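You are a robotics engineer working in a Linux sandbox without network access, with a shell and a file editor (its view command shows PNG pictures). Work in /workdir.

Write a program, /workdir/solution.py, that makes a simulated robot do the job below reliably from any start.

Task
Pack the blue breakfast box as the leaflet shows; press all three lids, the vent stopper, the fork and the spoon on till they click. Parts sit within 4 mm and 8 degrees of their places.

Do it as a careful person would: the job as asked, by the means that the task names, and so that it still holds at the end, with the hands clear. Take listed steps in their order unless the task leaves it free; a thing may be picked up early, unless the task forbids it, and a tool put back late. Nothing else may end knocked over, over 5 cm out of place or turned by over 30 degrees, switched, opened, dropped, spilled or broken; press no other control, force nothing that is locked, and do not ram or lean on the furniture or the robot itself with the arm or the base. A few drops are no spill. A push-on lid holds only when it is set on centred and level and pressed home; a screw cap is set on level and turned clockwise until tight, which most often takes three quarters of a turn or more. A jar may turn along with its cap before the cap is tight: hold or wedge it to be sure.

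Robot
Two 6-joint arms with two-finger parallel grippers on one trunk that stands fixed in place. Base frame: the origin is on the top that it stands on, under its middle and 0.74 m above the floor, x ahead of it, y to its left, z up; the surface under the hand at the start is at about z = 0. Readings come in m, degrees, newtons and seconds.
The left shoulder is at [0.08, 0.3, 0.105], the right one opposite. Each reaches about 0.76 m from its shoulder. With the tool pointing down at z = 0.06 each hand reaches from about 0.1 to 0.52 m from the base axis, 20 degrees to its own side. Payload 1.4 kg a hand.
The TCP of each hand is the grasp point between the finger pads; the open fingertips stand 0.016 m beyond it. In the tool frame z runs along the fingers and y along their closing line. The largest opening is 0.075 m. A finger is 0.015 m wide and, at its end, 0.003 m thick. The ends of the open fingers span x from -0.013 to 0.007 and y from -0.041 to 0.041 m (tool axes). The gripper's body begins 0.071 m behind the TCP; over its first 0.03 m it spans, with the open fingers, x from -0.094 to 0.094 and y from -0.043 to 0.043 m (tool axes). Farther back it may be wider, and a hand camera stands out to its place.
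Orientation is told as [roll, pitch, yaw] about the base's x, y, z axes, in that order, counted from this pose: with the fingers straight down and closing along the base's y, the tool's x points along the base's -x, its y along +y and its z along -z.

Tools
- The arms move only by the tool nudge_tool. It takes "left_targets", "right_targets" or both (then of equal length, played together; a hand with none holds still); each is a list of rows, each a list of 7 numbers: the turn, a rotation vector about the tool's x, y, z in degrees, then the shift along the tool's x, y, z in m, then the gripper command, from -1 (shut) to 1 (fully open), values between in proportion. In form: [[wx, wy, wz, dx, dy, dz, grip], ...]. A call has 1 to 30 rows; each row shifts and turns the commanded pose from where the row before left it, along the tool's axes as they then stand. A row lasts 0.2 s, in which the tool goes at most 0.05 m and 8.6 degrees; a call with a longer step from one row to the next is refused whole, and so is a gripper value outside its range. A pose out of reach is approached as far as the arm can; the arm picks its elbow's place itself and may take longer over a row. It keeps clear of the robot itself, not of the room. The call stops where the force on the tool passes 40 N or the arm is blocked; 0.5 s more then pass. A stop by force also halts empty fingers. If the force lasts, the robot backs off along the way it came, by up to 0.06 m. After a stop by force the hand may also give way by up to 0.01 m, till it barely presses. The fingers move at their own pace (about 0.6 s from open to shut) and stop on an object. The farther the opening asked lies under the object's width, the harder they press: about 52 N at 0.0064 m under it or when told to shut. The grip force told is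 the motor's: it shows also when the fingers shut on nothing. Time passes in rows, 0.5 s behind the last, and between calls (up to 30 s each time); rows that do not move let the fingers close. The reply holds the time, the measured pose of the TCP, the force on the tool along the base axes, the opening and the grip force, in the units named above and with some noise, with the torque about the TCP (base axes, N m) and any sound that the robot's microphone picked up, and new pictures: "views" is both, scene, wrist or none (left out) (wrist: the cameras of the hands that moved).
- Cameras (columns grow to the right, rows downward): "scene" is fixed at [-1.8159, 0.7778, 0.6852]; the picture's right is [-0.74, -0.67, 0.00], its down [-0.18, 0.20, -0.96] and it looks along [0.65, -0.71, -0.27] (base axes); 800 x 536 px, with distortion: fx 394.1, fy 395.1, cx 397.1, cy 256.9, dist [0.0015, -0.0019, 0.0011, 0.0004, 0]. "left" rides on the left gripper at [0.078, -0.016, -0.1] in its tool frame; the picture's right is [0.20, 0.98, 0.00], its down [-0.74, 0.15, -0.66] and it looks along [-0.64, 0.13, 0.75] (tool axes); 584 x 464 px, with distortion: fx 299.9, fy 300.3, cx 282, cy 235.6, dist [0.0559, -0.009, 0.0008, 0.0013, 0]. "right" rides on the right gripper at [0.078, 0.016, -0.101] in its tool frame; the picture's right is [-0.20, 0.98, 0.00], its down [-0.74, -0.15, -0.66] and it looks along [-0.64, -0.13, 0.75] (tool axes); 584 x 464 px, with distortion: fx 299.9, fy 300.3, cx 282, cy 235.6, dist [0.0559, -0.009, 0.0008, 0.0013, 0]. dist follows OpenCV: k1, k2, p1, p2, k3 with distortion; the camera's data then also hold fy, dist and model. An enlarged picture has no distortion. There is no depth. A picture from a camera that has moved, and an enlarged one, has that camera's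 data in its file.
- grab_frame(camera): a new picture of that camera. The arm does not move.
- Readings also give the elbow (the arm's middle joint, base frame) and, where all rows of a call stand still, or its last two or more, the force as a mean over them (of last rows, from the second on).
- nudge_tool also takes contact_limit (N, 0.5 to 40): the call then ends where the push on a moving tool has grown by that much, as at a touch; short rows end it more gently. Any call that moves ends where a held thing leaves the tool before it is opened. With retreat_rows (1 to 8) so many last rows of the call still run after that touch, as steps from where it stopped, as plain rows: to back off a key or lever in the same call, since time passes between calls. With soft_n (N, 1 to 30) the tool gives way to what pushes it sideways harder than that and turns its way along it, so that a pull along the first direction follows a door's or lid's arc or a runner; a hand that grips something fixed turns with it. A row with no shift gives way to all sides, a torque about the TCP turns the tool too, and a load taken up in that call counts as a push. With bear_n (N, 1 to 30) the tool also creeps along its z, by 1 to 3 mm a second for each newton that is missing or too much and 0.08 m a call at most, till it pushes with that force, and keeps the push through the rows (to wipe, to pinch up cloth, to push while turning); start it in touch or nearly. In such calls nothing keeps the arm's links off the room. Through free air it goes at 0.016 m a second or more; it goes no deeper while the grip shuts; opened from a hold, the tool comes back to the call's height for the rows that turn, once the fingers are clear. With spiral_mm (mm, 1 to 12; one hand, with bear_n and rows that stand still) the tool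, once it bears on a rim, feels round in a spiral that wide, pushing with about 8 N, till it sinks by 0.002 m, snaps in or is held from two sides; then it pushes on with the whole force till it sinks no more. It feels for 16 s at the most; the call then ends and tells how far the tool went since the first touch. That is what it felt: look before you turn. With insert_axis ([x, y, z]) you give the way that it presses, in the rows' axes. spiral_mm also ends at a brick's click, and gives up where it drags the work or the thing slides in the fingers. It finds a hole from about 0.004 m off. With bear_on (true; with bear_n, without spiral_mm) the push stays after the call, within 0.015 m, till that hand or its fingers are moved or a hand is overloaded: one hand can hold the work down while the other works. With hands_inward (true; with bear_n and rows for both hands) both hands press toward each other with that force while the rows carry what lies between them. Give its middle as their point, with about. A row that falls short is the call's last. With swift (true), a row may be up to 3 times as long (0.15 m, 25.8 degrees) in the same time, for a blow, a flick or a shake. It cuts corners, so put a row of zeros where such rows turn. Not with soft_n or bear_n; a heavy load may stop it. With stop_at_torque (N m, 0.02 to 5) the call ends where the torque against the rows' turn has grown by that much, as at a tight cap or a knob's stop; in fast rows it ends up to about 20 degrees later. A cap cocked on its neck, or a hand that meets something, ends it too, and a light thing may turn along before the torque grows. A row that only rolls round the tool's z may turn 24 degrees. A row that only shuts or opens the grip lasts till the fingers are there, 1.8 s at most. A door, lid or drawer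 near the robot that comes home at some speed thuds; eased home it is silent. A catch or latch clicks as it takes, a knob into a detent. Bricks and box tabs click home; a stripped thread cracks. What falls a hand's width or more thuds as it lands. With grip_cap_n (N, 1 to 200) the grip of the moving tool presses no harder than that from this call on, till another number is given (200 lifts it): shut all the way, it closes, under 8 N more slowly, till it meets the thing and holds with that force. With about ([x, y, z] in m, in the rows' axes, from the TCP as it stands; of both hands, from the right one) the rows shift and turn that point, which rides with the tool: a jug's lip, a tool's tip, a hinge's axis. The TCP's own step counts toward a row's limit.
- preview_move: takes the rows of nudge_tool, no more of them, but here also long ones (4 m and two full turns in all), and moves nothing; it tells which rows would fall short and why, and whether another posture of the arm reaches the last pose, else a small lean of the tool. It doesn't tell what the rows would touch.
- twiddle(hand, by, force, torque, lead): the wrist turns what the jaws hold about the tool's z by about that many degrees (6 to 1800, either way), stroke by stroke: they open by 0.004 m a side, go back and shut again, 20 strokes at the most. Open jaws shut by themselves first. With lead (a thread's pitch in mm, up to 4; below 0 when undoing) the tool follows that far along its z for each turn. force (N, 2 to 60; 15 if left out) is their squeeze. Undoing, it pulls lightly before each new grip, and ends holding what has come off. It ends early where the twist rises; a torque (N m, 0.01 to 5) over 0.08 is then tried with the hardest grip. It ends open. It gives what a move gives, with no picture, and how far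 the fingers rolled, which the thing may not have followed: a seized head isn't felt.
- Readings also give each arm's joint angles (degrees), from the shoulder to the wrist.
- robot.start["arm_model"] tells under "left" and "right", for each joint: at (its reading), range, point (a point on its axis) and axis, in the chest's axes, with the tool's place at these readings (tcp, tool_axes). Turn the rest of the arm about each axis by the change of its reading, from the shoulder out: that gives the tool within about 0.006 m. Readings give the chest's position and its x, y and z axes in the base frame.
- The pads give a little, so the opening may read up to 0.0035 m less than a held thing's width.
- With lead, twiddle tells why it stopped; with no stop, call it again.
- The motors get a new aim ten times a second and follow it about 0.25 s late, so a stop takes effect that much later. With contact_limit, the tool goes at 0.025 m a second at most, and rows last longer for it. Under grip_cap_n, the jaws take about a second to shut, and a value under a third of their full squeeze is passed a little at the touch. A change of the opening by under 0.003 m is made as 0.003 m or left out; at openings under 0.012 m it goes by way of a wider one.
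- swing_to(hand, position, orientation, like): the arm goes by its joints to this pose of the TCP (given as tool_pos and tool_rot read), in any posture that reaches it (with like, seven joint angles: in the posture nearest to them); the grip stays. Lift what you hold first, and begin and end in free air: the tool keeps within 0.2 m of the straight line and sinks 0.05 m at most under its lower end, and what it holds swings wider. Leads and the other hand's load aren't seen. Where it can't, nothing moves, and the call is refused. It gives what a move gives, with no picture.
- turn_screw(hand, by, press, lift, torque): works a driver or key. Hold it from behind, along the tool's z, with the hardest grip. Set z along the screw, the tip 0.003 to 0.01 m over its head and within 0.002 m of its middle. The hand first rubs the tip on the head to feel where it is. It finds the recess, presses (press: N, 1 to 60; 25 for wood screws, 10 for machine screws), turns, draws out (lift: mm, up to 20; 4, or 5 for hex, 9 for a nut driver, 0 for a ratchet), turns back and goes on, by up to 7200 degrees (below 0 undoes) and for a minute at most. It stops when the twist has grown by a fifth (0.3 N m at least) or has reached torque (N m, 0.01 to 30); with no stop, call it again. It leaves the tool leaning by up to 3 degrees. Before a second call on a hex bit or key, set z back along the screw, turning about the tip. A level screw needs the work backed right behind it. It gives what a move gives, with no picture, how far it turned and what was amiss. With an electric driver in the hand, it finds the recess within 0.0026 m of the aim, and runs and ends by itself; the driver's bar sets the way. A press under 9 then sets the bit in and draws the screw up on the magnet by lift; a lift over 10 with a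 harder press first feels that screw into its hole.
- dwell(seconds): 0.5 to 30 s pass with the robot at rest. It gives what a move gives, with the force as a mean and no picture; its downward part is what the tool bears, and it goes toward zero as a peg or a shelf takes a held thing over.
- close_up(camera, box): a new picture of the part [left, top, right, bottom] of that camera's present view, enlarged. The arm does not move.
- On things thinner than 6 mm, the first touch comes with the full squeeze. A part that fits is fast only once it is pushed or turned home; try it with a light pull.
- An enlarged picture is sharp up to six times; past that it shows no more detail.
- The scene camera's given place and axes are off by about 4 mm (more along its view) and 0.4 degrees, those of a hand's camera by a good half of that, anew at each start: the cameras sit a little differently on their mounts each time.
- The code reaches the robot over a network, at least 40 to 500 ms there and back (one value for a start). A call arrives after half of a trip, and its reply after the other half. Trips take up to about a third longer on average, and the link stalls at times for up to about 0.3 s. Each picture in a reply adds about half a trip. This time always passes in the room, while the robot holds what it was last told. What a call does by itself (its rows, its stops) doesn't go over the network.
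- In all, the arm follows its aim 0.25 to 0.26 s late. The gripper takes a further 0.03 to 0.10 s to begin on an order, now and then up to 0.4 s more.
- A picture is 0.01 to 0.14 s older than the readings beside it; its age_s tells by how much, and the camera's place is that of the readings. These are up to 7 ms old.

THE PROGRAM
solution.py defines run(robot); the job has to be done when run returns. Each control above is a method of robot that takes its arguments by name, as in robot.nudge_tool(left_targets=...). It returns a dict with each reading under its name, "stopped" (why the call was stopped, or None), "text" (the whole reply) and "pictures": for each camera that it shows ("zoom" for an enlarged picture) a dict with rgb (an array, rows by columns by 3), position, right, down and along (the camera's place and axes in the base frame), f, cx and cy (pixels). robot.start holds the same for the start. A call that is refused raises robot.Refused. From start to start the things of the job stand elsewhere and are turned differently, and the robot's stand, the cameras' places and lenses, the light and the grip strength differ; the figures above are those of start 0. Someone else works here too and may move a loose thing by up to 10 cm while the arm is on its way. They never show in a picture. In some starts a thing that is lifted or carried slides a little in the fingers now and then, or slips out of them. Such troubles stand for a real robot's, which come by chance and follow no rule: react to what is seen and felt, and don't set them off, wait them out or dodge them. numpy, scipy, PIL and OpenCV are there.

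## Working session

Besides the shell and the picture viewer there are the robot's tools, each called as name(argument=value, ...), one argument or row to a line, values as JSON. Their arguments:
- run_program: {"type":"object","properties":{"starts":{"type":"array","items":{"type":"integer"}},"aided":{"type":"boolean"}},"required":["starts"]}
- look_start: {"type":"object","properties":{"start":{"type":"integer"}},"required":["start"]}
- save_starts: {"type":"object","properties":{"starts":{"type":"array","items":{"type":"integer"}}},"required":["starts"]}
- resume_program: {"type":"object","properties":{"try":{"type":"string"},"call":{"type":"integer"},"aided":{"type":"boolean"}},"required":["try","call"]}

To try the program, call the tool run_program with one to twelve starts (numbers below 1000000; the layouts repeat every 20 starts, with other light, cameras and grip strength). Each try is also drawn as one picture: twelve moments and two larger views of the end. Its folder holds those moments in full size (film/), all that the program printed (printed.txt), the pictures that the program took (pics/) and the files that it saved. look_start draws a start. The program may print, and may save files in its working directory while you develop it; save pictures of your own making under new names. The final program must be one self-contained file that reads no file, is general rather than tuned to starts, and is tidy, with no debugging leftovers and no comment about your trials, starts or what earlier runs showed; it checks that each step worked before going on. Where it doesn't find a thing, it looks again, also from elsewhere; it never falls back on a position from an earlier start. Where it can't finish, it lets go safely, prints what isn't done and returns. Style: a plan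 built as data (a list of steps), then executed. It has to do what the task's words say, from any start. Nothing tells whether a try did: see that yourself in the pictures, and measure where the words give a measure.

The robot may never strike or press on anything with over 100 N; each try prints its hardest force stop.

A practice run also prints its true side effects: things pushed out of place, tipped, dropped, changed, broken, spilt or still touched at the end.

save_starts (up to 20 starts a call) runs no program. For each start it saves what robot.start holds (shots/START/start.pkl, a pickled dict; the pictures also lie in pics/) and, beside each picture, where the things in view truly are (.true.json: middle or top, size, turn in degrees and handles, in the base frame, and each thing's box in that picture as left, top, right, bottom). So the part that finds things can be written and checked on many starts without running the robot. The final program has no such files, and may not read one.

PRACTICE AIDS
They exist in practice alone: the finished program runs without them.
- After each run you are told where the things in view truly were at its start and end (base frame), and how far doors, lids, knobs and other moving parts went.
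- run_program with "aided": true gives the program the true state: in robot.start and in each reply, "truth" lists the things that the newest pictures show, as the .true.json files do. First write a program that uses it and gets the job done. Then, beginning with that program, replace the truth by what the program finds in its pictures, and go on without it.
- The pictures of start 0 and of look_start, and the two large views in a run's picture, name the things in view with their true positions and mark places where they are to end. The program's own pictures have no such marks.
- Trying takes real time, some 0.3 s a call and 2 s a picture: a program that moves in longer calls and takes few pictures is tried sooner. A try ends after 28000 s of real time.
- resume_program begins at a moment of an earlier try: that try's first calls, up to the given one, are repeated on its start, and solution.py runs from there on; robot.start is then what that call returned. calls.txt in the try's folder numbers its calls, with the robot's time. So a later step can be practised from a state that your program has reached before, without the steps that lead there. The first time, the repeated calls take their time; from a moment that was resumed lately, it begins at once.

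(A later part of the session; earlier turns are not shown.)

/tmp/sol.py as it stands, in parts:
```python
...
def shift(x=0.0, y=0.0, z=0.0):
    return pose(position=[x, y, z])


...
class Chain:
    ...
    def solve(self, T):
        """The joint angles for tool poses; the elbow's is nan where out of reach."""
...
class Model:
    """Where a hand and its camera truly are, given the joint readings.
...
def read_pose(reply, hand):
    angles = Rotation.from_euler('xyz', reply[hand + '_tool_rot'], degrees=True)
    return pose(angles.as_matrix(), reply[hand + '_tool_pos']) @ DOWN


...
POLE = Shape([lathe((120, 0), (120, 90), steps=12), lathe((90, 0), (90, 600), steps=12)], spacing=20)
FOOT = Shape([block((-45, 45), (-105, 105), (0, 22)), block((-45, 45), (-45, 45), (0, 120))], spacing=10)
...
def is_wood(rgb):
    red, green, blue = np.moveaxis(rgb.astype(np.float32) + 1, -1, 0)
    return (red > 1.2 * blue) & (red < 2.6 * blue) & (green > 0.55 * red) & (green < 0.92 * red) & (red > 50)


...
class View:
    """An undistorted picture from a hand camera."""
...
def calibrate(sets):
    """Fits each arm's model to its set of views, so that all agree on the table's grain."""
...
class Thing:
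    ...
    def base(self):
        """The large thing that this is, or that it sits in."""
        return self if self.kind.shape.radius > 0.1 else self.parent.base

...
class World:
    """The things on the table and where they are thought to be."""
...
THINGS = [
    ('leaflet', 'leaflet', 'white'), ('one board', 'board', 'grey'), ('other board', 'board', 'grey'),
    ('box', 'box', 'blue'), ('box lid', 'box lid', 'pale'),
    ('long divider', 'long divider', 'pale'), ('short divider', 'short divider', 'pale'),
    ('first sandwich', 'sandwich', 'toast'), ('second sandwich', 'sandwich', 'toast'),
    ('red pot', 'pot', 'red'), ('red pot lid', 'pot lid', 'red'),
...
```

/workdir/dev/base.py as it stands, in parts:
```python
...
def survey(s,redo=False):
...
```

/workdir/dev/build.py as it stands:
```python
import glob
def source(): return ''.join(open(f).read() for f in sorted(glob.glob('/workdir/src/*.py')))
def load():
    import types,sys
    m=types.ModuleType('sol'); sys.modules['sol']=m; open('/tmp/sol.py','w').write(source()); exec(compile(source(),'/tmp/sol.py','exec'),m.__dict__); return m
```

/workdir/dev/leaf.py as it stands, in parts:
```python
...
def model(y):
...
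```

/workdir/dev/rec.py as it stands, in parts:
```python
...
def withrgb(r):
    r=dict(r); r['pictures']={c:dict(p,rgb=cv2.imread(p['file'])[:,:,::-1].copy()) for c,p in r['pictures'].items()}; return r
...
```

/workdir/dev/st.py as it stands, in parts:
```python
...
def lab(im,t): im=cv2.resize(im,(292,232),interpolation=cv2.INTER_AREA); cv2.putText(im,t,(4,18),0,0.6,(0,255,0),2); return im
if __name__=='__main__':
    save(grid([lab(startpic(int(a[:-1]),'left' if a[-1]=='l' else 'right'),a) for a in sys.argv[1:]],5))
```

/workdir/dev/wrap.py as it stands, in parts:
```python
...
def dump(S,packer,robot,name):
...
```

run_program(
  starts=[314,371,354,367,466,345,497,443,406,316,382,478],
)

```text
start 314: the program ran to its end; ended at 1162 s after 588 calls; force stops 0; side effects: none; picture: runs/143_start314/film.png
truly, at the start (base frame, m): blue breakfast box middle [0.245, -0.002, 0.028], turned -102.0 degrees; long divider middle [0.354, 0.178, 0.033], turned -90.0 degrees; short divider middle [0.209, 0.18, 0.033], turned 0.0 degrees; green dip pot middle [0.16, 0.422, 0.028], turned 93.0 degrees; red dip pot middle [0.184, 0.345, 0.028], turned -90.0 degrees; toasted sandwich middle [0.45, 0.311, 0.024], turned 117.0 degrees; toasted sandwich middle [0.376, 0.444, 0.024], turned -37.0 degrees; green pot lid middle [0.264, 0.26, 0.015], turned -90.0 degrees; red pot lid middle [0.078, 0.155, 0.005], turned 89.0 degrees; box lid middle [0.403, -0.346, 0.026], turned 12.0 degrees; orange vent stopper middle [0.131, -0.173, 0.019], turned 64.0 degrees; orange fork middle [0.171, -0.258, 0.023], turned -88.0 degrees; orange spoon middle [0.231, -0.256, 0.023], turned -88.0 degrees; grey packing board middle [0.294, 0.285, 0.013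], turned -90.0 degrees; black packing board middle [0.282, -0.301, 0.009], turned -88.0 degrees; napkin middle [0.276, -0.57, 0.024], its own corners [[0.283, -0.585, 0.001], [0.339, -0.651, 0.005], [0.352, -0.579, 0.031], [0.157, -0.483, 0.003]], 23% lying open
truly, at the end (base frame, m): blue breakfast box middle [0.243, -0.002, 0.028], turned -102.0 degrees; long divider middle [0.239, -0.024, 0.027], turned -102.0 degrees; toasted sandwich middle [0.226, 0.04, 0.02], turned 78.0 degrees; toasted sandwich middle [0.278, 0.029, 0.02], turned -102.0 degrees; box lid middle [0.243, -0.002, 0.064], turned -102.0 degrees; orange vent stopper middle [0.228, -0.074, 0.063], turned 151.0 degrees; orange fork middle [0.202, 0.008, 0.068], turned -102.0 degrees; orange spoon middle [0.286, -0.011, 0.068], turned -102.0 degrees; napkin middle [0.276, -0.57, 0.024], its own corners [[0.283, -0.585, 0.001], [0.339, -0.651, 0.005], [0.352, -0.579, 0.031], [0.157, -0.483, 0.003]], 23% lying open; black packing board middle [0.282, -0.301, 0.009], turned -88.0 degrees; grey packing board middle [0.294, 0.285, 0.013], turned -90.0 degrees

start 371: the program ran to its end; ended at 1009 s after 497 calls; force stops 0; side effects: none; picture: runs/143_start371/film.png
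truly, at the start (base frame, m): blue breakfast box middle [0.343, -0.059, 0.028], turned -98.0 degrees; long divider middle [0.404, 0.128, 0.033], turned -90.0 degrees; short divider middle [0.259, 0.13, 0.033], turned 0.0 degrees; green dip pot middle [0.165, 0.127, 0.018], turned -106.0 degrees; red dip pot middle [0.234, 0.295, 0.028], turned -90.0 degrees; toasted sandwich middle [0.278, 0.374, 0.026], turned -165.0 degrees; toasted sandwich middle [0.475, 0.237, 0.026], turned -1.0 degrees; box lid middle [0.394, -0.329, 0.026], turned -93.0 degrees; orange fork middle [0.225, -0.305, 0.023], turned -93.0 degrees; orange spoon middle [0.285, -0.307, 0.023], turned -93.0 degrees; grey packing board middle [0.344, 0.235, 0.013], turned -90.0 degrees; black packing board middle [0.332, -0.356, 0.009], turned -93.0 degrees; leaflet middle [0.609, -0.047, 0.133], turned -90.0 degrees; napkin middle [0.326, -0.62, 0.024], its own corners [[0.333, -0.635, 0.001], [0.389, -0.701, 0.005], [0.402, -0.629, 0.031], [0.207, -0.533, 0.003]], 23% lying open; black parts board middle [0.384, 0.25, -0.271], turned -90.0 degrees; blue cooling board middle [0.384, -0.37, -0.264], turned -90.0 degrees
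truly, at the end (base frame, m): blue breakfast box middle [0.344, -0.06, 0.028], turned -98.0 degrees; long divider middle [0.341, -0.082, 0.027], turned -98.0 degrees; toasted sandwich middle [0.323, -0.019, 0.02], turned 82.0 degrees; toasted sandwich middle [0.375, -0.027, 0.02], turned -98.0 degrees; box lid middle [0.344, -0.06, 0.064], turned -98.0 degrees; orange vent stopper middle [0.334, -0.133, 0.063], turned 48.0 degrees; orange fork middle [0.302, -0.053, 0.068], turned -98.0 degrees; orange spoon middle [0.387, -0.065, 0.068], turned -98.0 degrees; napkin middle [0.326, -0.62, 0.024], its own corners [[0.333, -0.635, 0.001], [0.389, -0.701, 0.005], [0.402, -0.629, 0.031], [0.207, -0.533, 0.003]], 23% lying open; black packing board middle [0.332, -0.356, 0.009], turned -93.0 degrees; grey packing board middle [0.344, 0.235, 0.013], turned -90.0 degrees

start 354: the program ran to its end; ended at 976 s after 549 calls; force stops 0; side effects: none; picture: runs/143_start354/film.png
truly, at the start (base frame, m): blue breakfast box middle [0.245, -0.002, 0.028], turned -102.0 degrees; long divider middle [0.354, 0.178, 0.033], turned -90.0 degrees; short divider middle [0.209, 0.18, 0.033], turned 0.0 degrees; green dip pot middle [0.16, 0.422, 0.028], turned 93.0 degrees; red dip pot middle [0.184, 0.345, 0.028], turned -90.0 degrees; toasted sandwich middle [0.45, 0.311, 0.024], turned 117.0 degrees; toasted sandwich middle [0.376, 0.444, 0.024], turned -37.0 degrees; green pot lid middle [0.264, 0.26, 0.015], turned -90.0 degrees; red pot lid middle [0.078, 0.155, 0.005], turned 89.0 degrees; box lid middle [0.403, -0.346, 0.026], turned 12.0 degrees; orange vent stopper middle [0.131, -0.173, 0.019], turned 64.0 degrees; orange fork middle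 [0.171, -0.258, 0.023], turned -88.0 degrees; orange spoon middle [0.231, -0.256, 0.023], turned -88.0 degrees; grey packing board middle [0.294, 0.285, 0.013], turned -90.0 degrees; black packing board middle [0.282, -0.301, 0.009], turned -88.0 degrees; napkin middle [0.276, -0.57, 0.024], its own corners [[0.283, -0.585, 0.001], [0.339, -0.651, 0.005], [0.352, -0.579, 0.031], [0.157, -0.483, 0.003]], 23% lying open
truly, at the end (base frame, m): blue breakfast box middle [0.243, -0.003, 0.028], turned -102.0 degrees; long divider middle [0.238, -0.024, 0.027], turned -102.0 degrees; toasted sandwich middle [0.226, 0.039, 0.02], turned 79.0 degrees; toasted sandwich middle [0.278, 0.029, 0.02], turned -102.0 degrees; box lid middle [0.243, -0.003, 0.064], turned -102.0 degrees; orange vent stopper middle [0.227, -0.075, 0.063], turned 138.0 degrees; orange fork middle [0.201, 0.007, 0.068], turned -102.0 degrees; orange spoon middle [0.285, -0.012, 0.068], turned -103.0 degrees; napkin middle [0.276, -0.57, 0.024], its own corners [[0.283, -0.585, 0.001], [0.339, -0.651, 0.005], [0.352, -0.579, 0.031], [0.157, -0.483, 0.003]], 23% lying open; black packing board middle [0.282, -0.301, 0.009], turned -88.0 degrees; grey packing board middle [0.294, 0.285, 0.013], turned -90.0 degrees

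start 367: the program ran to its end; ended at 963 s after 512 calls; force stops 0; side effects: none; picture: runs/143_start367/film.png
truly, at the start (base frame, m): blue breakfast box middle [0.305, 0.029, 0.028], turned -91.0 degrees; long divider middle [0.404, 0.228, 0.033], turned -90.0 degrees; short divider middle [0.259, 0.23, 0.033], turned 0.0 degrees; green dip pot middle [0.436, 0.117, 0.018], turned 69.0 degrees; red dip pot middle [0.234, 0.395, 0.028], turned -90.0 degrees; toasted sandwich middle [0.404, 0.295, 0.026], turned -135.0 degrees; toasted sandwich middle [0.344, 0.469, 0.026], turned -10.0 degrees; green pot lid middle [0.314, 0.31, 0.015], turned -90.0 degrees; red pot lid middle [0.039, 0.113, 0.005], turned -37.0 degrees; box lid middle [0.404, -0.225, 0.026], turned -90.0 degrees; orange vent stopper middle [0.165, -0.153, 0.009], turned 146.0 degrees; orange fork middle [0.234, -0.209, 0.023], turned -90.0 degrees; orange spoon middle [0.294, -0.208, 0.023], turned -90.0 degrees; grey packing board middle [0.344, 0.335, 0.013], turned -90.0 degrees; black packing board middle [0.344, -0.255, 0.009], turned -90.0 degrees; napkin middle [0.326, -0.52, 0.024], its own corners [[0.333, -0.535, 0.001], [0.389, -0.601, 0.005], [0.402, -0.529, 0.031], [0.207, -0.433, 0.003]], 23% lying open
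truly, at the end (base frame, m): blue breakfast box middle [0.307, 0.032, 0.028], turned -92.0 degrees; long divider middle [0.307, 0.009, 0.027], turned -92.0 degrees; green dip pot middle [0.337, -0.028, 0.022], turned 52.0 degrees; toasted sandwich middle [0.336, 0.068, 0.02], turned 89.0 degrees; toasted sandwich middle [0.282, 0.07, 0.02], turned -91.0 degrees; green pot lid middle [0.337, -0.028, 0.037], turned -105.0 degrees; box lid middle [0.307, 0.032, 0.064], turned -92.0 degrees; orange vent stopper middle [0.305, -0.042, 0.063], turned 1.0 degrees; orange fork middle [0.265, 0.033, 0.068], turned -91.0 degrees; orange spoon middle [0.35, 0.031, 0.068], turned -92.0 degrees; napkin middle [0.326, -0.52, 0.024], its own corners [[0.333, -0.535, 0.001], [0.389, -0.601, 0.005], [0.402, -0.529, 0.031], [0.207, -0.433, 0.003]], 23% lying open; grey packing board middle [0.344, 0.335, 0.013], turned -90.0 degrees; black packing board middle [0.344, -0.255, 0.009], turned -90.0 degrees

start 466: the program ran to its end; ended at 927 s after 550 calls; force stops 0; side effects: none; picture: runs/143_start466/film.png
truly, at the start (base frame, m): blue breakfast box middle [0.286, 0.203, 0.028], turned -90.0 degrees; long divider middle [0.354, 0.378, 0.033], turned -90.0 degrees; short divider middle [0.209, 0.38, 0.033], turned 0.0 degrees; green dip pot middle [0.101, 0.532, 0.018], turned 6.0 degrees; red dip pot middle [0.184, 0.545, 0.028], turned -90.0 degrees; toasted sandwich middle [0.461, 0.559, 0.023], turned 127.0 degrees; toasted sandwich middle [0.358, 0.567, 0.026], turned -105.0 degrees; green pot lid middle [0.264, 0.46, 0.015], turned -90.0 degrees; red pot lid middle [0.397, 0.431, 0.015], turned -2.0 degrees; box lid middle [0.391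, -0.117, 0.026], turned 167.0 degrees; orange fork middle [0.172, -0.039, 0.023], turned -93.0 degrees; orange spoon middle [0.231, -0.042, 0.023], turned -93.0 degrees; napkin middle [0.276, -0.37, 0.024], its own corners [[0.283, -0.385, 0.001], [0.339, -0.451, 0.005], [0.352, -0.379, 0.031], [0.157, -0.283, 0.003]], 23% lying open; grey packing board middle [0.294, 0.485, 0.013], turned -90.0 degrees; black packing board middle [0.279, -0.091, 0.009], turned -93.0 degrees
truly, at the end (base frame, m): blue breakfast box middle [0.284, 0.204, 0.028], turned -90.0 degrees; long divider middle [0.283, 0.181, 0.027], turned -91.0 degrees; short divider middle [0.283, 0.146, 0.027], turned -90.0 degrees; green dip pot middle [0.315, 0.147, 0.022], turned 23.0 degrees; red dip pot middle [0.253, 0.147, 0.022], turned 118.0 degrees; toasted sandwich middle [0.311, 0.241, 0.019], turned 90.0 degrees; toasted sandwich middle [0.257, 0.241, 0.02], turned 90.0 degrees; green pot lid middle [0.315, 0.147, 0.037], turned 119.0 degrees; box lid middle [0.284, 0.204, 0.064], turned -90.0 degrees; orange vent stopper middle [0.284, 0.13, 0.063], turned 44.0 degrees; orange fork middle [0.241, 0.204, 0.068], turned -90.0 degrees; orange spoon middle [0.327, 0.204, 0.068], turned -90.0 degrees; grey packing board middle [0.294, 0.485, 0.013], turned -90.0 degrees; napkin middle [0.276, -0.37, 0.024], its own corners [[0.283, -0.385, 0.001], [0.339, -0.451, 0.005], [0.352, -0.379, 0.031], [0.157, -0.283, 0.003]], 23% lying open

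start 345: the program ran to its end; ended at 1011 s after 532 calls; force stops 0; side effects: none; picture: runs/143_start345/film.png
truly, at the start (base frame, m): blue breakfast box middle [0.341, -0.057, 0.028], turned -98.0 degrees; long divider middle [0.404, 0.128, 0.033], turned -90.0 degrees; short divider middle [0.259, 0.13, 0.033], turned 0.0 degrees; green dip pot middle [0.385, 0.295, 0.028], turned -43.0 degrees; red dip pot middle [0.234, 0.295, 0.028], turned -90.0 degrees; toasted sandwich middle [0.484, 0.338, 0.026], turned 50.0 degrees; toasted sandwich middle [0.334, 0.4, 0.023], turned -78.0 degrees; green pot lid middle [0.314, 0.21, 0.015], turned -90.0 degrees; red pot lid middle [0.134, 0.182, 0.005], turned -126.0 degrees; box lid middle [0.378, -0.319, 0.026], turned -88.0 degrees; orange fork middle [0.207, -0.31, 0.023], turned -88.0 degrees; orange spoon middle [0.267, -0.307, 0.023], turned -88.0 degrees; grey packing board middle [0.344, 0.235, 0.013], turned -90.0 degrees; black packing board middle [0.319, -0.352, 0.009], turned -88.0 degrees; leaflet middle [0.607, -0.068, 0.133], turned -87.0 degrees; napkin middle [0.326, -0.62, 0.024], its own corners [[0.333, -0.635, 0.001], [0.389, -0.701, 0.005], [0.402, -0.629, 0.031], [0.207, -0.533, 0.003]], 23% lying open
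truly, at the end (base frame, m): blue breakfast box middle [0.342, -0.058, 0.028], turned -98.0 degrees; long divider middle [0.339, -0.079, 0.027], turned -98.0 degrees; green dip pot middle [0.363, -0.119, 0.022], turned -61.0 degrees; toasted sandwich middle [0.373, -0.024, 0.02], turned -98.0 degrees; toasted sandwich middle [0.321, -0.018, 0.02], turned 82.0 degrees; box lid middle [0.342, -0.058, 0.064], turned -98.0 degrees; orange vent stopper middle [0.332, -0.131, 0.063], turned 40.0 degrees; orange fork middle [0.299, -0.051, 0.068], turned -98.0 degrees; orange spoon middle [0.384, -0.063, 0.068], turned -98.0 degrees; napkin middle [0.326, -0.62, 0.024], its own corners [[0.333, -0.635, 0.001], [0.389, -0.701, 0.005], [0.402, -0.629, 0.031], [0.207, -0.533, 0.003]], 23% lying open; black packing board middle [0.319, -0.352, 0.009], turned -88.0 degrees; grey packing board middle [0.344, 0.235, 0.013], turned -90.0 degrees

start 497: the program ran to its end; ended at 984 s after 540 calls; force stops 0; side effects: none; picture: runs/143_start497/film.png
truly, at the start (base frame, m): blue breakfast box middle [0.295, -0.049, 0.028], turned -93.0 degrees; long divider middle [0.354, 0.128, 0.033], turned -90.0 degrees; short divider middle [0.209, 0.13, 0.033], turned 0.0 degrees; green dip pot middle [0.125, 0.207, 0.023], turned -12.0 degrees; red dip pot middle [0.184, 0.295, 0.028], turned -90.0 degrees; toasted sandwich middle [0.297, 0.404, 0.023], turned 118.0 degrees; toasted sandwich middle [0.09, 0.127, 0.016], turned -3.0 degrees; red pot lid middle [0.186, 0.369, 0.015], turned 75.0 degrees; box lid middle [0.343, -0.299, 0.026], turned -92.0 degrees; orange fork middle [0.173, -0.277, 0.023], turned -92.0 degrees; orange spoon middle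 [0.233, -0.279, 0.023], turned -92.0 degrees; black packing board middle [0.282, -0.327, 0.009], turned -92.0 degrees; grey packing board middle [0.294, 0.235, 0.013], turned -90.0 degrees; leaflet middle [0.551, -0.073, 0.133], turned -89.0 degrees; napkin middle [0.276, -0.62, 0.024], its own corners [[0.283, -0.635, 0.001], [0.339, -0.701, 0.005], [0.352, -0.629, 0.031], [0.157, -0.533, 0.003]], 23% lying open
truly, at the end (base frame, m): blue breakfast box middle [0.295, -0.05, 0.028], turned -93.0 degrees; long divider middle [0.294, -0.072, 0.027], turned -93.0 degrees; toasted sandwich middle [0.27, -0.012, 0.02], turned -92.0 degrees; box lid middle [0.295, -0.05, 0.064], turned -93.0 degrees; orange vent stopper middle [0.292, -0.124, 0.063], turned -52.0 degrees; orange fork middle [0.252, -0.048, 0.068], turned -93.0 degrees; orange spoon middle [0.338, -0.052, 0.068], turned -93.0 degrees; napkin middle [0.276, -0.62, 0.024], its own corners [[0.283, -0.635, 0.001], [0.339, -0.701, 0.005], [0.352, -0.629, 0.031], [0.157, -0.533, 0.003]], 23% lying open; black packing board middle [0.282, -0.327, 0.009], turned -92.0 degrees; grey packing board middle [0.294, 0.235, 0.013], turned -90.0 degrees

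start 443: the program ran to its end; ended at 1113 s after 603 calls; force stops 0; side effects: none; picture: runs/143_start443/film.png
truly, at the start (base frame, m): blue breakfast box middle [0.281, -0.025, 0.028], turned -107.0 degrees; long divider middle [0.354, 0.178, 0.033], turned -90.0 degrees; green dip pot middle [0.382, 0.473, 0.021], turned 175.0 degrees; red dip pot middle [0.184, 0.345, 0.028], turned -90.0 degrees; toasted sandwich middle [0.405, 0.367, 0.026], turned -7.0 degrees; toasted sandwich middle [0.373, 0.291, 0.026], turned -170.0 degrees; green pot lid middle [0.264, 0.26, 0.015], turned -90.0 degrees; red pot lid middle [0.131, 0.182, 0.012], turned 78.0 degrees; box lid middle [0.342, -0.275, 0.026], turned -88.0 degrees; orange fork middle [0.172, -0.264, 0.023], turned -88.0 degrees; orange spoon middle [0.232, -0.262, 0.023], turned -88.0 degrees; grey packing board middle [0.294, 0.285, 0.013], turned -90.0 degrees; black packing board middle [0.283, -0.307, 0.009], turned -88.0 degrees; leaflet middle [0.566, -0.034, 0.133], turned -91.0 degrees; napkin middle [0.276, -0.57, 0.024], its own corners [[0.283, -0.585, 0.001], [0.339, -0.651, 0.005], [0.352, -0.579, 0.031], [0.157, -0.483, 0.003]], 23% lying open
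truly, at the end (base frame, m): blue breakfast box middle [0.28, -0.026, 0.028], turned -107.0 degrees; long divider middle [0.273, -0.047, 0.027], turned -107.0 degrees; green dip pot middle [0.294, -0.09, 0.022], turned -29.0 degrees; toasted sandwich middle [0.265, 0.018, 0.02], turned -107.0 degrees; toasted sandwich middle [0.317, 0.0, 0.02], turned -106.0 degrees; box lid middle [0.28, -0.026, 0.064], turned -107.0 degrees; orange vent stopper middle [0.259, -0.097, 0.063], turned -24.0 degrees; orange fork middle [0.239, -0.014, 0.068], turned -106.0 degrees; orange spoon middle [0.321, -0.038, 0.068], turned -107.0 degrees; napkin middle [0.276, -0.57, 0.024], its own corners [[0.283, -0.585, 0.001], [0.339, -0.651, 0.005], [0.352, -0.579, 0.031], [0.157, -0.483, 0.003]], 23% lying open; black packing board middle [0.283, -0.307, 0.009], turned -88.0 degrees; grey packing board middle [0.294, 0.285, 0.013], turned -90.0 degrees

start 406: the program ran to its end; ended at 993 s after 548 calls; force stops 0; side effects: none; picture: runs/143_start406/film.png
truly, at the start (base frame, m): blue breakfast box middle [0.286, 0.203, 0.028], turned -90.0 degrees; long divider middle [0.354, 0.378, 0.033], turned -90.0 degrees; short divider middle [0.209, 0.38, 0.033], turned 0.0 degrees; green dip pot middle [0.101, 0.532, 0.018], turned 6.0 degrees; red dip pot middle [0.184, 0.545, 0.028], turned -90.0 degrees; toasted sandwich middle [0.461, 0.559, 0.023], turned 127.0 degrees; toasted sandwich middle [0.358, 0.567, 0.026], turned -105.0 degrees; green pot lid middle [0.264, 0.46, 0.015], turned -90.0 degrees; red pot lid middle [0.397, 0.431, 0.015], turned -2.0 degrees; box lid middle [0.391, -0.117, 0.026], turned 167.0 degrees; orange fork middle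 [0.172, -0.039, 0.023], turned -93.0 degrees; orange spoon middle [0.231, -0.042, 0.023], turned -93.0 degrees; napkin middle [0.276, -0.37, 0.024], its own corners [[0.283, -0.385, 0.001], [0.339, -0.451, 0.005], [0.352, -0.379, 0.031], [0.157, -0.283, 0.003]], 23% lying open; grey packing board middle [0.294, 0.485, 0.013], turned -90.0 degrees; black packing board middle [0.279, -0.091, 0.009], turned -93.0 degrees; black parts board middle [0.334, 0.5, -0.271], turned -90.0 degrees
truly, at the end (base frame, m): blue breakfast box middle [0.286, 0.204, 0.028], turned -90.0 degrees; long divider middle [0.285, 0.181, 0.027], turned -90.0 degrees; short divider middle [0.285, 0.146, 0.027], turned -90.0 degrees; green dip pot middle [0.316, 0.146, 0.022], turned -148.0 degrees; red dip pot middle [0.256, 0.146, 0.022], turned 117.0 degrees; toasted sandwich middle [0.313, 0.241, 0.02], turned -90.0 degrees; toasted sandwich middle [0.258, 0.24, 0.02], turned 90.0 degrees; green pot lid middle [0.316, 0.146, 0.037], turned -32.0 degrees; box lid middle [0.286, 0.204, 0.064], turned -90.0 degrees; orange vent stopper middle [0.285, 0.13, 0.063], turned 45.0 degrees; orange fork middle [0.243, 0.204, 0.068], turned -90.0 degrees; orange spoon middle [0.329, 0.204, 0.068], turned -90.0 degrees; grey packing board middle [0.294, 0.485, 0.013], turned -90.0 degrees; napkin middle [0.276, -0.37, 0.024], its own corners [[0.283, -0.385, 0.001], [0.339, -0.451, 0.005], [0.352, -0.379, 0.031], [0.157, -0.283, 0.003]], 23% lying open

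start 316: the program ran to its end; ended at 971 s after 502 calls; force stops 0; side effects: none; picture: runs/143_start316/film.png
truly, at the start (base frame, m): blue breakfast box middle [0.317, -0.078, 0.028], turned -104.0 degrees; long divider middle [0.404, 0.128, 0.033], turned -90.0 degrees; short divider middle [0.259, 0.13, 0.033], turned 0.0 degrees; green dip pot middle [0.175, 0.103, 0.023], turned -60.0 degrees; red dip pot middle [0.234, 0.295, 0.028], turned -90.0 degrees; toasted sandwich middle [0.394, 0.323, 0.026], turned 179.0 degrees; toasted sandwich middle [0.419, 0.218, 0.026], turned 0.0 degrees; green pot lid middle [0.314, 0.21, 0.015], turned -90.0 degrees; red pot lid middle [0.285, 0.391, 0.013], turned 1.0 degrees; box lid middle [0.404, -0.325, 0.026], turned -90.0 degrees; orange fork middle [0.234, -0.309, 0.023], turned -90.0 degrees; orange spoon middle [0.294, -0.308, 0.023], turned -90.0 degrees; black packing board middle [0.344, -0.355, 0.009], turned -90.0 degrees; grey packing board middle [0.344, 0.235, 0.013], turned -90.0 degrees; leaflet middle [0.608, -0.072, 0.133], turned -87.0 degrees; napkin middle [0.326, -0.62, 0.024], its own corners [[0.333, -0.635, 0.001], [0.389, -0.701, 0.005], [0.402, -0.629, 0.031], [0.207, -0.533, 0.003]], 23% lying open
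truly, at the end (base frame, m): blue breakfast box middle [0.316, -0.082, 0.028], turned -104.0 degrees; long divider middle [0.311, -0.103, 0.027], turned -104.0 degrees; toasted sandwich middle [0.297, -0.04, 0.02], turned 76.0 degrees; toasted sandwich middle [0.351, -0.052, 0.02], turned -104.0 degrees; box lid middle [0.316, -0.082, 0.064], turned -104.0 degrees; orange vent stopper middle [0.298, -0.154, 0.063], turned 18.0 degrees; orange fork middle [0.274, -0.071, 0.068], turned -104.0 degrees; orange spoon middle [0.358, -0.092, 0.068], turned -104.0 degrees; napkin middle [0.326, -0.62, 0.024], its own corners [[0.333, -0.635, 0.001], [0.389, -0.701, 0.005], [0.402, -0.629, 0.031], [0.207, -0.533, 0.003]], 23% lying open; black packing board middle [0.344, -0.355, 0.009], turned -90.0 degrees; grey packing board middle [0.344, 0.235, 0.013], turned -90.0 degrees

start 382: the program ran to its end; ended at 1029 s after 533 calls; force stops 0; side effects: none; picture: runs/143_start382/film.png
truly, at the start (base frame, m): blue breakfast box middle [0.327, -0.044, 0.028], turned -98.0 degrees; long divider middle [0.404, 0.128, 0.033], turned -90.0 degrees; short divider middle [0.259, 0.13, 0.033], turned 0.0 degrees; green dip pot middle [0.151, 0.164, 0.018], turned 115.0 degrees; red dip pot middle [0.234, 0.295, 0.028], turned -90.0 degrees; toasted sandwich middle [0.34, 0.293, 0.026], turned 19.0 degrees; toasted sandwich middle [0.181, 0.005, 0.016], turned -160.0 degrees; red pot lid middle [0.332, 0.384, 0.015], turned -77.0 degrees; box lid middle [0.381, -0.314, 0.026], turned -94.0 degrees; orange fork middle [0.212, -0.285, 0.023], turned -94.0 degrees; orange spoon middle [0.272, -0.289, 0.023], turned -94.0 degrees; grey packing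 board middle [0.344, 0.235, 0.013], turned -90.0 degrees; black packing board middle [0.319, -0.339, 0.009], turned -94.0 degrees; leaflet middle [0.6, -0.051, 0.133], turned -90.0 degrees; napkin middle [0.326, -0.62, 0.024], its own corners [[0.333, -0.635, 0.001], [0.389, -0.701, 0.005], [0.402, -0.629, 0.031], [0.207, -0.533, 0.003]], 23% lying open
truly, at the end (base frame, m): blue breakfast box middle [0.327, -0.046, 0.028], turned -98.0 degrees; long divider middle [0.323, -0.067, 0.027], turned -98.0 degrees; toasted sandwich middle [0.305, -0.005, 0.02], turned -98.0 degrees; red pot lid middle [0.286, -0.099, 0.037], turned 155.0 degrees; box lid middle [0.327, -0.046, 0.064], turned -98.0 degrees; orange vent stopper middle [0.316, -0.119, 0.063], turned -125.0 degrees; orange fork middle [0.284, -0.039, 0.068], turned -98.0 degrees; orange spoon middle [0.369, -0.051, 0.068], turned -98.0 degrees; napkin middle [0.326, -0.62, 0.024], its own corners [[0.333, -0.635, 0.001], [0.389, -0.701, 0.005], [0.402, -0.629, 0.031], [0.207, -0.533, 0.003]], 23% lying open; black packing board middle [0.319, -0.339, 0.009], turned -94.0 degrees; grey packing board middle [0.344, 0.235, 0.013], turned -90.0 degrees

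start 478: the program ran to its end; ended at 962 s after 527 calls; force stops 0; side effects: none; picture: runs/143_start478/film.png
truly, at the start (base frame, m): blue breakfast box middle [0.337, -0.066, 0.028], turned -114.0 degrees; long divider middle [0.404, 0.128, 0.033], turned -90.0 degrees; short divider middle [0.259, 0.13, 0.033], turned 0.0 degrees; green dip pot middle [0.136, 0.159, 0.018], turned 177.0 degrees; toasted sandwich middle [0.468, 0.38, 0.026], turned 16.0 degrees; toasted sandwich middle [0.419, 0.218, 0.026], turned 0.0 degrees; green pot lid middle [0.314, 0.21, 0.015], turned -90.0 degrees; red pot lid middle [0.255, 0.363, 0.015], turned -40.0 degrees; box lid middle [0.404, -0.325, 0.026], turned -90.0 degrees; orange fork middle [0.234, -0.309, 0.023], turned -90.0 degrees; orange spoon middle [0.294, -0.308, 0.023], turned -90.0 degrees; black packing board middle [0.344, -0.355, 0.009], turned -90.0 degrees; grey packing board middle [0.344, 0.235, 0.013], turned -90.0 degrees; leaflet middle [0.603, -0.075, 0.133], turned -92.0 degrees; napkin middle [0.326, -0.62, 0.024], its own corners [[0.333, -0.635, 0.001], [0.389, -0.701, 0.005], [0.402, -0.629, 0.031], [0.207, -0.533, 0.003]], 23% lying open
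truly, at the end (base frame, m): blue breakfast box middle [0.336, -0.069, 0.028], turned -114.0 degrees; long divider middle [0.327, -0.089, 0.027], turned -114.0 degrees; toasted sandwich middle [0.328, -0.024, 0.02], turned -114.0 degrees; toasted sandwich middle [0.375, -0.046, 0.02], turned -114.0 degrees; box lid middle [0.336, -0.069, 0.064], turned -114.0 degrees; orange vent stopper middle [0.305, -0.136, 0.063], turned -97.0 degrees; orange fork middle [0.297, -0.051, 0.068], turned -115.0 degrees; orange spoon middle [0.375, -0.086, 0.068], turned -114.0 degrees; napkin middle [0.326, -0.62, 0.024], its own corners [[0.333, -0.635, 0.001], [0.389, -0.701, 0.005], [0.402, -0.629, 0.031], [0.207, -0.533, 0.003]], 23% lying open; black packing board middle [0.344, -0.355, 0.009], turned -90.0 degrees; grey packing board middle [0.344, 0.235, 0.013], turned -90.0 degrees
```

```bash
cd /workdir; ./sm runs/143_* | grep -v "^ *$" | sed -E 's/#[0-9]+ [a-z ]+\((left|right)[^)]*\);//g' | cut -c1-200 | paste - - ; cat dev/surv.py | head -60; cat dev/colstat.py | head -40
```

```text
== 143_start314 	
== 143_start316 	
== 143_start345 	
== 143_start354 	
== 143_start367 	#270 the hand is empty;#274 found [368.9 438.4 10 ] 0.000979;
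== 143_start371 	
== 143_start382 	
== 143_start406 	
== 143_start443 	#352 the hand is empty;#356 found [420.4 365.4 10 ] 0.00147;
== 143_start466 	
== 143_start478 	
== 143_start497 	
import build,pickle,kin; S=build.load(); from sol import *
np.set_printoptions(precision=3,suppress=True,linewidth=200)
st=pickle.load(open('../shots/0/start.pkl','rb'))
for h in('left','right'):
    c=Chain(st,h);T=kin.read_pose(st,h);q=c.solve(T);print(q/DEG,st[h+'_joint angles'],twist(inverse(T)@c.forward(q)),c.base,c.offset,c.upper,c.fore,c.crank/DEG,c.neck,c.hand[:3,3])
c=Chain(st,'left');p=st['pictures']['left'];M=inverse(kin.read_pose(st,'left'))@pose(np.c_[p['right'],p['down'],p['along']],p['position'])
mask=np.ones((464,584),np.uint8);cv2.fillPoly(mask,[np.array([[195,155],[160,380],[340,360],[355,185],[540,410],[540,464],[0,464],[0,290]])],0)
cv2.rectangle(mask,(0,0),(583,463),0,30)
xs,ys=np.meshgrid(np.arange(0.0,0.56,0.02),np.arange(-0.1,0.64,0.02));X=np.c_[xs.ravel(),ys.ravel(),0.02+0*xs.ravel()]
r=norm(X[:,:2]-c.base[:2]);X=X[(r>0.1)&((X[:,0]>0.1)|(np.abs(X[:,1]-0.3)>0.15))&(norm(X[:,:2])>0.1)&((X[:,0]<0.48)|(X[:,1]>0.15))&(r<0.55)&((X[:,0]>0.08)|(X[:,1]>0.05))]
rng=np.random.default_rng(1)
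Q=np.c_[rng.uniform(-110,110,60000),rng.uniform(-50,40,60000),rng.uniform(50,135,60000),rng.uniform(50,80,60000),rng.uniform(-40,40,60000),rng.uniform(-100,100,60000)].round()*DEG
T=c.forward(Q);C=T@M;P=T[:,:3,3]
ok=(P[:,2]>0.15)&(P[:,0]<0.4)&(P[:,0]>0.12)&(P[:,1]>0.08)&(P[:,1]<0.62)&(norm(P[:,:2]-c.base[:2])>0.17)&(C[:,2,3]>0.22)&(C[:,2,2]<-0.6)&(norm(C[:,:2,3]-c.base[:2])>0.12)&(norm(C[:,:2,3])>0.15)
Q,C,P=Q[ok],C[ok],P[ok]
Y=apply(inverse(C),X);u=(Y[...,0]/Y[...,2]*305+282);v=Y[...,1]/Y[...,2]*305+235
vis=(Y[...,2]>0.05)&(u>0)&(u<583)&(v>0)&(v<463);vis&=mask[np.clip(v,0,463).astype(int),np.clip(u,0,583).astype(int)]>0
d=X-C[:,None,:3,3];el=-d[...,2]/norm(d)
W=vis*ramp(norm(d),0.6,0.4)*ramp(el,0.4,0.6)
def score(I):
    s=W[I].sum(0);return (np.minimum(s,0.8)*2+np.minimum(s,2.2)).mean()+0.25*Q[I,5].std()+0.3*Q[I,4].std()+0.5*Q[I,1].std()
n=8;I=list(rng.integers(0,len(Q),n))
for it in range(5):
    for k in range(n):
        cand=rng.integers(0,len(Q),2500);sc=[score(I[:k]+[j]+I[k+1:]) for j in cand]
        if max(sc)>score(I): I[k]=cand[np.argmax(sc)]
I.sort(key=lambda i:Q[i,0]);s=W[I].sum(0);print(score(I),(s>0.7).mean(),(s>1.5).mean(),X[s<0.5][:,:2].tolist())
for i in I:print((Q[i]/DEG).round().astype(int).tolist(),P[i],C[i,2,3])
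from base import *
names={'blue breakfast box':'box','long divider':'div','short divider':'div','green dip pot':'green','red dip pot':'red','toasted sandwich':'toast','green pot lid':'green','red pot lid':'red','box lid':'lid','orange vent stopper':'orange','orange fork':'orange','orange spoon':'orange'}
out={}
for s in SURV:
    M,V=survey(s); items=[]
    for t in truth(s):
        if 'size' not in t: continue
        sx,sy,sz=np.array(t['size'])*500; T=shift(*t['centre'])@spin(2,t['yaw']*DEG); n=t['name']
        if 'board' in n: items.append((n[:4]+'b',Shape([block((-145,145),(-145,145),(-sz,10-sz))]),T,0)); continue
        if n not in names: continue
        sol_=lathe((2*sx,-sz),(2*sx,sz)) if ('pot' in n or 'stop' in n) else block((-sx,sx),(-sy,sy),(-sz,sz))
        if n=='box lid': sol_=block((-sx,sx),(-sy,sy),(-sz,10-sz))
        if 'fork' in n or 'spoon' in n: sol_=block((-sx,sx-20),(-5,5),(-sz,sz))
        items.append((names[n] if t['tilt']<5 else 'x',Shape([sol_]),T,1))
    for v in V:
        lab=np.zeros(v.rgb.shape[:2],np.uint8); ids={}
        def hull(sh,T):
            P=apply(T,sh.corners); m=np.zeros_like(lab)
            if (((P-v.eye)@v.camera[:3,2])>0.02).all(): cv2.fillConvexPoly(m,cv2.convexHull(v.pixels(P).astype(np.int32)),1)
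            return m
        ms=[hull(sh,T) for n,sh,T,o in items]; occ=sum(cv2.dilate(m,np.ones((13,13))) for m,i in zip(ms,items) if i[3])
        hand=sum(hull(sh,T) for sh,T in v.hand()[:2]); hand[330:]=1; hand=cv2.dilate(hand,np.ones((15,15)))
        f=v.rgb.astype(np.float32)
        for m,(n,sh,T,o) in zip(ms,items):
            k=(cv2.erode(m,np.ones((9,9)))>0)&(occ==o)&(hand==0); out.setdefault(n,[]).append(np.c_[f[k],np.tile(v.model.wood,(k.sum(),1))][::1+k.sum()//300])
        ys,xs=np.mgrid[:462,:584]; r=v.rays(np.c_[xs.ravel(),ys.ravel()])@v.camera[:3,:3].T; P=(v.eye-r*(v.eye[2]/r[:,2:])).reshape(462,584,3)
        k=(P[...,0]>0.14)&(P[...,0]<0.44)&(P[...,1]>-0.38)&(P[...,1]<0.6)&(occ==0)&(hand==0)&(cv2.dilate(sum(ms),np.ones((19,19)))==0)
        out.setdefault('wood',[]).append(np.c_[f[k],np.tile(v.model.wood,(k.sum(),1))][::1+k.sum()//600])
out={k:np.vstack(x) for k,x in out.items()}; pickle.dump(out,open('/tmp/col.pkl','wb'))
cols=dict(wood=(140,90,40),greyb=(130,130,130),blacb=(0,0,0),lid=(0,200,200),div=(255,0,255),box=(0,0,255),green=(0,180,0),red=(255,0,0),orange=(255,140,0),toast=(200,200,0))
A=np.full((800,900,3),255,np.uint8); B=A.copy(); rng=np.random.default_rng(0)
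for k,c in cols.items():
    x=out[k][rng.choice(len(out[k]),3500)]; l=np.log((x[:,:3]+4)/(x[:,3:]+4)); a=l[:,0]-l[:,1]; b=l[:,1]-l[:,2]; i=np.log((x[:,:3].sum(1)+12)/(x[:,3:].sum(1)+12))
    for u,w,z in zip(a,b,i): cv2.circle(A,(int(450+u*300),int(500-w*300)),1,c,-1); cv2.circle(B,(int(400+(u*0.5+w)*300),int(250-z*300)),1,c,-1)
for t in np.arange(-2,2,0.25):
    for im,x0,y0 in((A,450,500),(B,400,250)):
        cv2.putText(im,'%.2f'%t,(int(x0+t*300),790),0,0.4,0); cv2.putText(im,'%.2f'%t,(2,int(y0-t*300)),0,0.4,0); cv2.line(im,(int(x0+t*300),0),(int(x0+t*300),800),(200,200,200)); cv2.line(im,(0,int(y0-t*300)),(900,int(y0-t*300)),(200,200,200))
save(hcat([A,B]))
```

```bash
cd /workdir; mkdir -p /workdir/dev/sv; cat > dev/mksv.py <<'EOF'
"""Stores the survey of each start compactly."""
from base import *
best={}
for f in sorted(glob.glob('/workdir/runs/*/calls.pkl')):
    d=os.path.dirname(f); n,s=d.split('/')[-1].split('_start')
    if int(n)>=16 and len(glob.glob(d+'/pics/*_zoom.png'))>=16 and not os.path.exists(f'/workdir/dev/sv/{s}.pkl'):
        st,calls=rec.load(d)
        if [c[0] for c in calls[:34]].count('close_up')!=16 or 'zoom' in st['pictures'] or st['t']>0.5: continue
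        V=[(k['camera'],read_pose(p[2],k['camera']),rec.withrgb(r)['pictures']['zoom']) for p,(nm,k,r) in zip(calls[:34],calls[1:34]) if nm=='close_up']
        pickle.dump((st,V),open(f'/workdir/dev/sv/{s}.pkl','wb'))
print(len(glob.glob('/workdir/dev/sv/*.pkl')))
EOF
./py mksv.py; cat > dev/bench.py <<'EOF'
"""bench.py TAG [starts]: calibrates and surveys; stores the results."""
from base import *
from multiprocessing import Pool
def views(s,change=None):
    st,D=pickle.load(open(f'/workdir/dev/sv/{s}.pkl','rb')); M={h:Model(st,h) for h in HANDS}
    V=[View(M[h],M[h].chain.solve(T),0.075,dict(p,rgb=change(p['rgb'],h)) if change else p) for h,T,p in D]
    return M,V
def world(s,change=None):
    M,V=views(s,change); calibrate([V[:8],V[8:]])
    W=World(THINGS); W.fixtures=[(POLE,M['left'].foot)]+[(FOOT,m.foot@shift(*m.chain.base[:2])) for m in M.values()]
    return W,V
ALL=sorted(int(os.path.basename(f)[:-4]) for f in glob.glob('/workdir/dev/sv/*.pkl'))
def one(s):
    res={}
    def note(*w):
        if w[0]=='search': res[w[1]]=(w[4].match,w[4].seen)
    S.note=note; t=time.time()
    W,V=world(s); W.survey(V)
    return s,dict(things={n:(th.pose,th.doubtful,*res[n]) for n,th in W.things.items() if th.pose is not None},cams=[v.camera for v in V],errors=[V[0].model.errors,V[8].model.errors],wood=[V[0].model.wood,V[8].model.wood],bare=W.bare.sum(),table=W.table.sum(),clutter=W.clutter.sum(),t=time.time()-t)
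if __name__=='__main__':
    f=f'/workdir/dev/bench_{sys.argv[1]}.pkl'; out=pickle.load(open(f,'rb')) if os.path.exists(f) else {}
    with Pool(2) as p:
        for s,r in p.imap_unordered(one,[int(a) for a in sys.argv[2:]] or ALL):
            out[s]=r; pickle.dump(out,open(f+'.tmp','wb')); os.replace(f+'.tmp',f)
EOF
cat py; cat dev/build.py; (./py bench.py old > /tmp/bench_old.log 2>&1 &) ; sleep 5; echo started
```

```text
129
#!/bin/bash
cd /workdir/dev; PYTHONPATH=$PYTHONPATH:/workdir/dev exec python "$@"
import glob
def source(): return ''.join(open(f).read() for f in sorted(glob.glob('/workdir/src/*.py')))
def load():
    import types,sys
    m=types.ModuleType('sol'); sys.modules['sol']=m; open('/tmp/sol.py','w').write(source()); exec(compile(source(),'/tmp/sol.py','exec'),m.__dict__); return m
started
```

```bash
cd /workdir; cat > dev/wb.py <<'EOF'
from bench import *
rows=[];keys=[]
for s in ALL:
    st,D=pickle.load(open(f'/workdir/dev/sv/{s}.pkl','rb'))
    for k,h in enumerate(HANDS):
        ims=[cv2.blur(p['rgb'],(4,4)) for _,_,p in D[8*k:8*k+8]]
        palm=np.median(np.vstack([im[-40::4,200:380:4].reshape(-1,3) for im in ims]),axis=0)
        palm=np.vstack([im[-40::4,200:380:4].reshape(-1,3) for im in ims]).mean(0)
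        c=np.vstack([im[:380:4,::4].reshape(-1,3) for im in ims]); old=np.median(c[S.is_wood(c)],axis=0)
        l=np.log((c+1.)/palm); rg,gb=l[:,0]-l[:,1],l[:,1]-l[:,2]
        sel=(rg>0.08)&(rg<0.4)&(gb>0.12)&(gb<0.5)&(c[:,0]>50)&(c[:,0]<250); new=np.median(c[sel],axis=0)
        d=lambda w:[np.log(w[0]/w[1]),np.log(w[1]/w[2])]
        rows.append([*palm,*d(palm),*d(old),*d(new),*(np.array(d(new))-d(palm)),np.log(new[1]/palm[1]),sel.mean(),S.is_wood(c).mean(),*(np.array(d(new))-d(old))]); keys.append(f'{s}{h[0]}')
A=np.array(rows)
for i,n in enumerate('pR pG pB p_rg p_gb old_rg old_gb new_rg new_gb d_rg d_gb light share oldshare c_rg c_gb'.split()):
    o=np.argsort(A[:,i]); print(n,np.percentile(A[:,i],[0,2,10,50,90,98,100]).round(2),[keys[j] for j in o[:4]],[keys[j] for j in o[::-1][:4]])
EOF
./py wb.py
```

```text
pR [31.09 39.99 45.1  55.12 66.69 73.83 98.37] ['466r', '8r', '206r', '200r'] ['263r', '259r', '219r', '106r']
pG [30.12 38.83 44.52 53.77 64.4  73.68 96.3 ] ['466r', '206r', '8r', '200r'] ['263r', '259r', '219r', '443r']
pB [30.11 37.57 43.74 53.29 65.54 76.16 96.93] ['466r', '206r', '200r', '64l'] ['263r', '367r', '443r', '261r']
p_rg [-0.14 -0.08 -0.04  0.02  0.08  0.11  0.19] ['261r', '26r', '249r', '204r'] ['200l', '354l', '314r', '257l']
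p_gb [-0.2  -0.1  -0.06  0.    0.06  0.09  0.15] ['367r', '204r', '261r', '210r'] ['200l', '371l', '314r', '220r']
old_rg [0.11 0.14 0.17 0.22 0.26 0.27 0.31] ['261r', '249r', '204r', '72r'] ['354l', '200l', '257l', '1l']
old_gb [0.1  0.19 0.22 0.26 0.31 0.34 0.36] ['367r', '204r', '210r', '54r'] ['64l', '119l', '209l', '382l']
new_rg [0.07 0.12 0.16 0.21 0.27 0.3  0.35] ['261r', '249r', '204r', '72r'] ['200l', '354l', '257l', '314r']
new_gb [0.09 0.17 0.23 0.27 0.34 0.36 0.38] ['367r', '204r', '261r', '210r'] ['200l', '64l', '227l', '220r']
d_rg [0.14 0.16 0.18 0.19 0.21 0.22 0.23] ['126r', '9r', '200l', '2r'] ['382l', '367l', '26r', '86r']
d_gb [0.21 0.24 0.25 0.27 0.29 0.3  0.32] ['126r', '2r', '71l', '200l'] ['3l', '16l', '12l', '382l']
light [0.59 0.7  0.77 0.9  0.98 1.05 1.11] ['263r', '259r', '367r', '106r'] ['119l', '8l', '382l', '257l']
share [0.2  0.29 0.32 0.39 0.44 0.46 0.47] ['263r', '106r', '126r', '314r'] ['478l', '218l', '68l', '38l']
oldshare [0.14 0.32 0.36 0.44 0.52 0.64 0.85] ['261r', '249r', '26r', '86r'] ['314r', '200l', '227l', '354l']
c_rg [-0.04 -0.01 -0.01 -0.    0.01  0.03  0.05] ['261r', '367r', '249r', '54r'] ['200l', '314r', '227l', '257l']
c_gb [-0.04 -0.01 -0.01  0.01  0.03  0.05  0.08] ['261r', '249r', '367r', '367l'] ['371l', '200l', '227l', '126r']
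```

```bash
cd /workdir; cat > dev/clip.py <<'EOF'
from bench import *
np.set_printoptions(precision=0,suppress=True,linewidth=200)
for s,i in ((263,10),(443,10),(201,10),(261,10),(466,10)):
    st,D=pickle.load(open(f'/workdir/dev/sv/{s}.pkl','rb'))
    c=np.vstack([cv2.erode(np.uint8(1)*((lambda f:(f[...,0]-f[...,2]>0.55*f[...,0])&(f[...,1]>0.42*f[...,0])&(f[...,0]>60))(D[j][2]['rgb'].astype(float))),np.ones((3,3))).astype(bool)[...,None].repeat(3,2).reshape(-1,3).all(1)[:,None]*D[j][2]['rgb'].reshape(-1,3) for j in (9,10,11,12)])
    c=c[c[:,0]>0]
    print(s,[ (np.median(c[(c[:,1]>=g)&(c[:,1]<g+15)],axis=0).astype(int).tolist()) for g in range(60,230,15) if ((c[:,1]>=g)&(c[:,1]<g+15)).sum()>30])
im=pickle.load(open(f'/workdir/dev/sv/263.pkl','rb'))[1][10][2]['rgb']
print(np.bincount(im[...,0].ravel(),minlength=256)[200:].reshape(-1,2).sum(1))
print(im[250:260:3,340:352:3].reshape(-1,3).tolist()); print(im[330:340:3,318:330:3].reshape(-1,3).tolist())
EOF
./py clip.py
```

```text
263 [[166, 85, 39], [217, 97, 90], [252, 111, 102], [248, 131, 69], [253, 141, 71], [254, 156, 72], [255, 172, 77], [255, 189, 85], [255, 200, 94], [255, 214, 98]]
443 [[158, 69, 67], [182, 83, 76], [175, 96, 53], [206, 114, 62], [224, 127, 62], [246, 144, 70], [254, 158, 86], [255, 168, 92]]
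201 [[152, 70, 64], [168, 83, 41], [190, 99, 47], [209, 112, 53], [231, 127, 57], [245, 140, 70], [255, 157, 89], [255, 168, 103]]
261 [[149, 66, 64], [148, 80, 37], [167, 99, 51], [184, 114, 58], [199, 125, 64], [214, 142, 80], [224, 152, 92]]
466 [[125, 67, 29], [134, 78, 45]]
[ 1471  1481  1411  1408  1299  1164  1137  1089  1243  1305  1382  1478  1649  1675  1769  1927  1977  2042  2166  2207  2179  2361  2489  2633  2870  3998 10333 53554]
[[255, 213, 119], [255, 201, 100], [255, 190, 88], [253, 182, 79], [255, 203, 108], [255, 192, 92], [255, 184, 83], [255, 176, 78], [255, 201, 100], [255, 186, 85], [252, 173, 75], [254, 166, 72], [255, 193, 94], [255, 181, 81], [255, 171, 75], [252, 159, 68]]
[[255, 221, 130], [255, 219, 131], [245, 217, 131], [170, 147, 104], [254, 220, 130], [255, 221, 131], [255, 239, 156], [85, 63, 44], [254, 219, 131], [255, 224, 136], [255, 254, 180], [90, 76, 72], [255, 221, 133], [247, 216, 131], [245, 219, 163], [70, 61, 60]]
```

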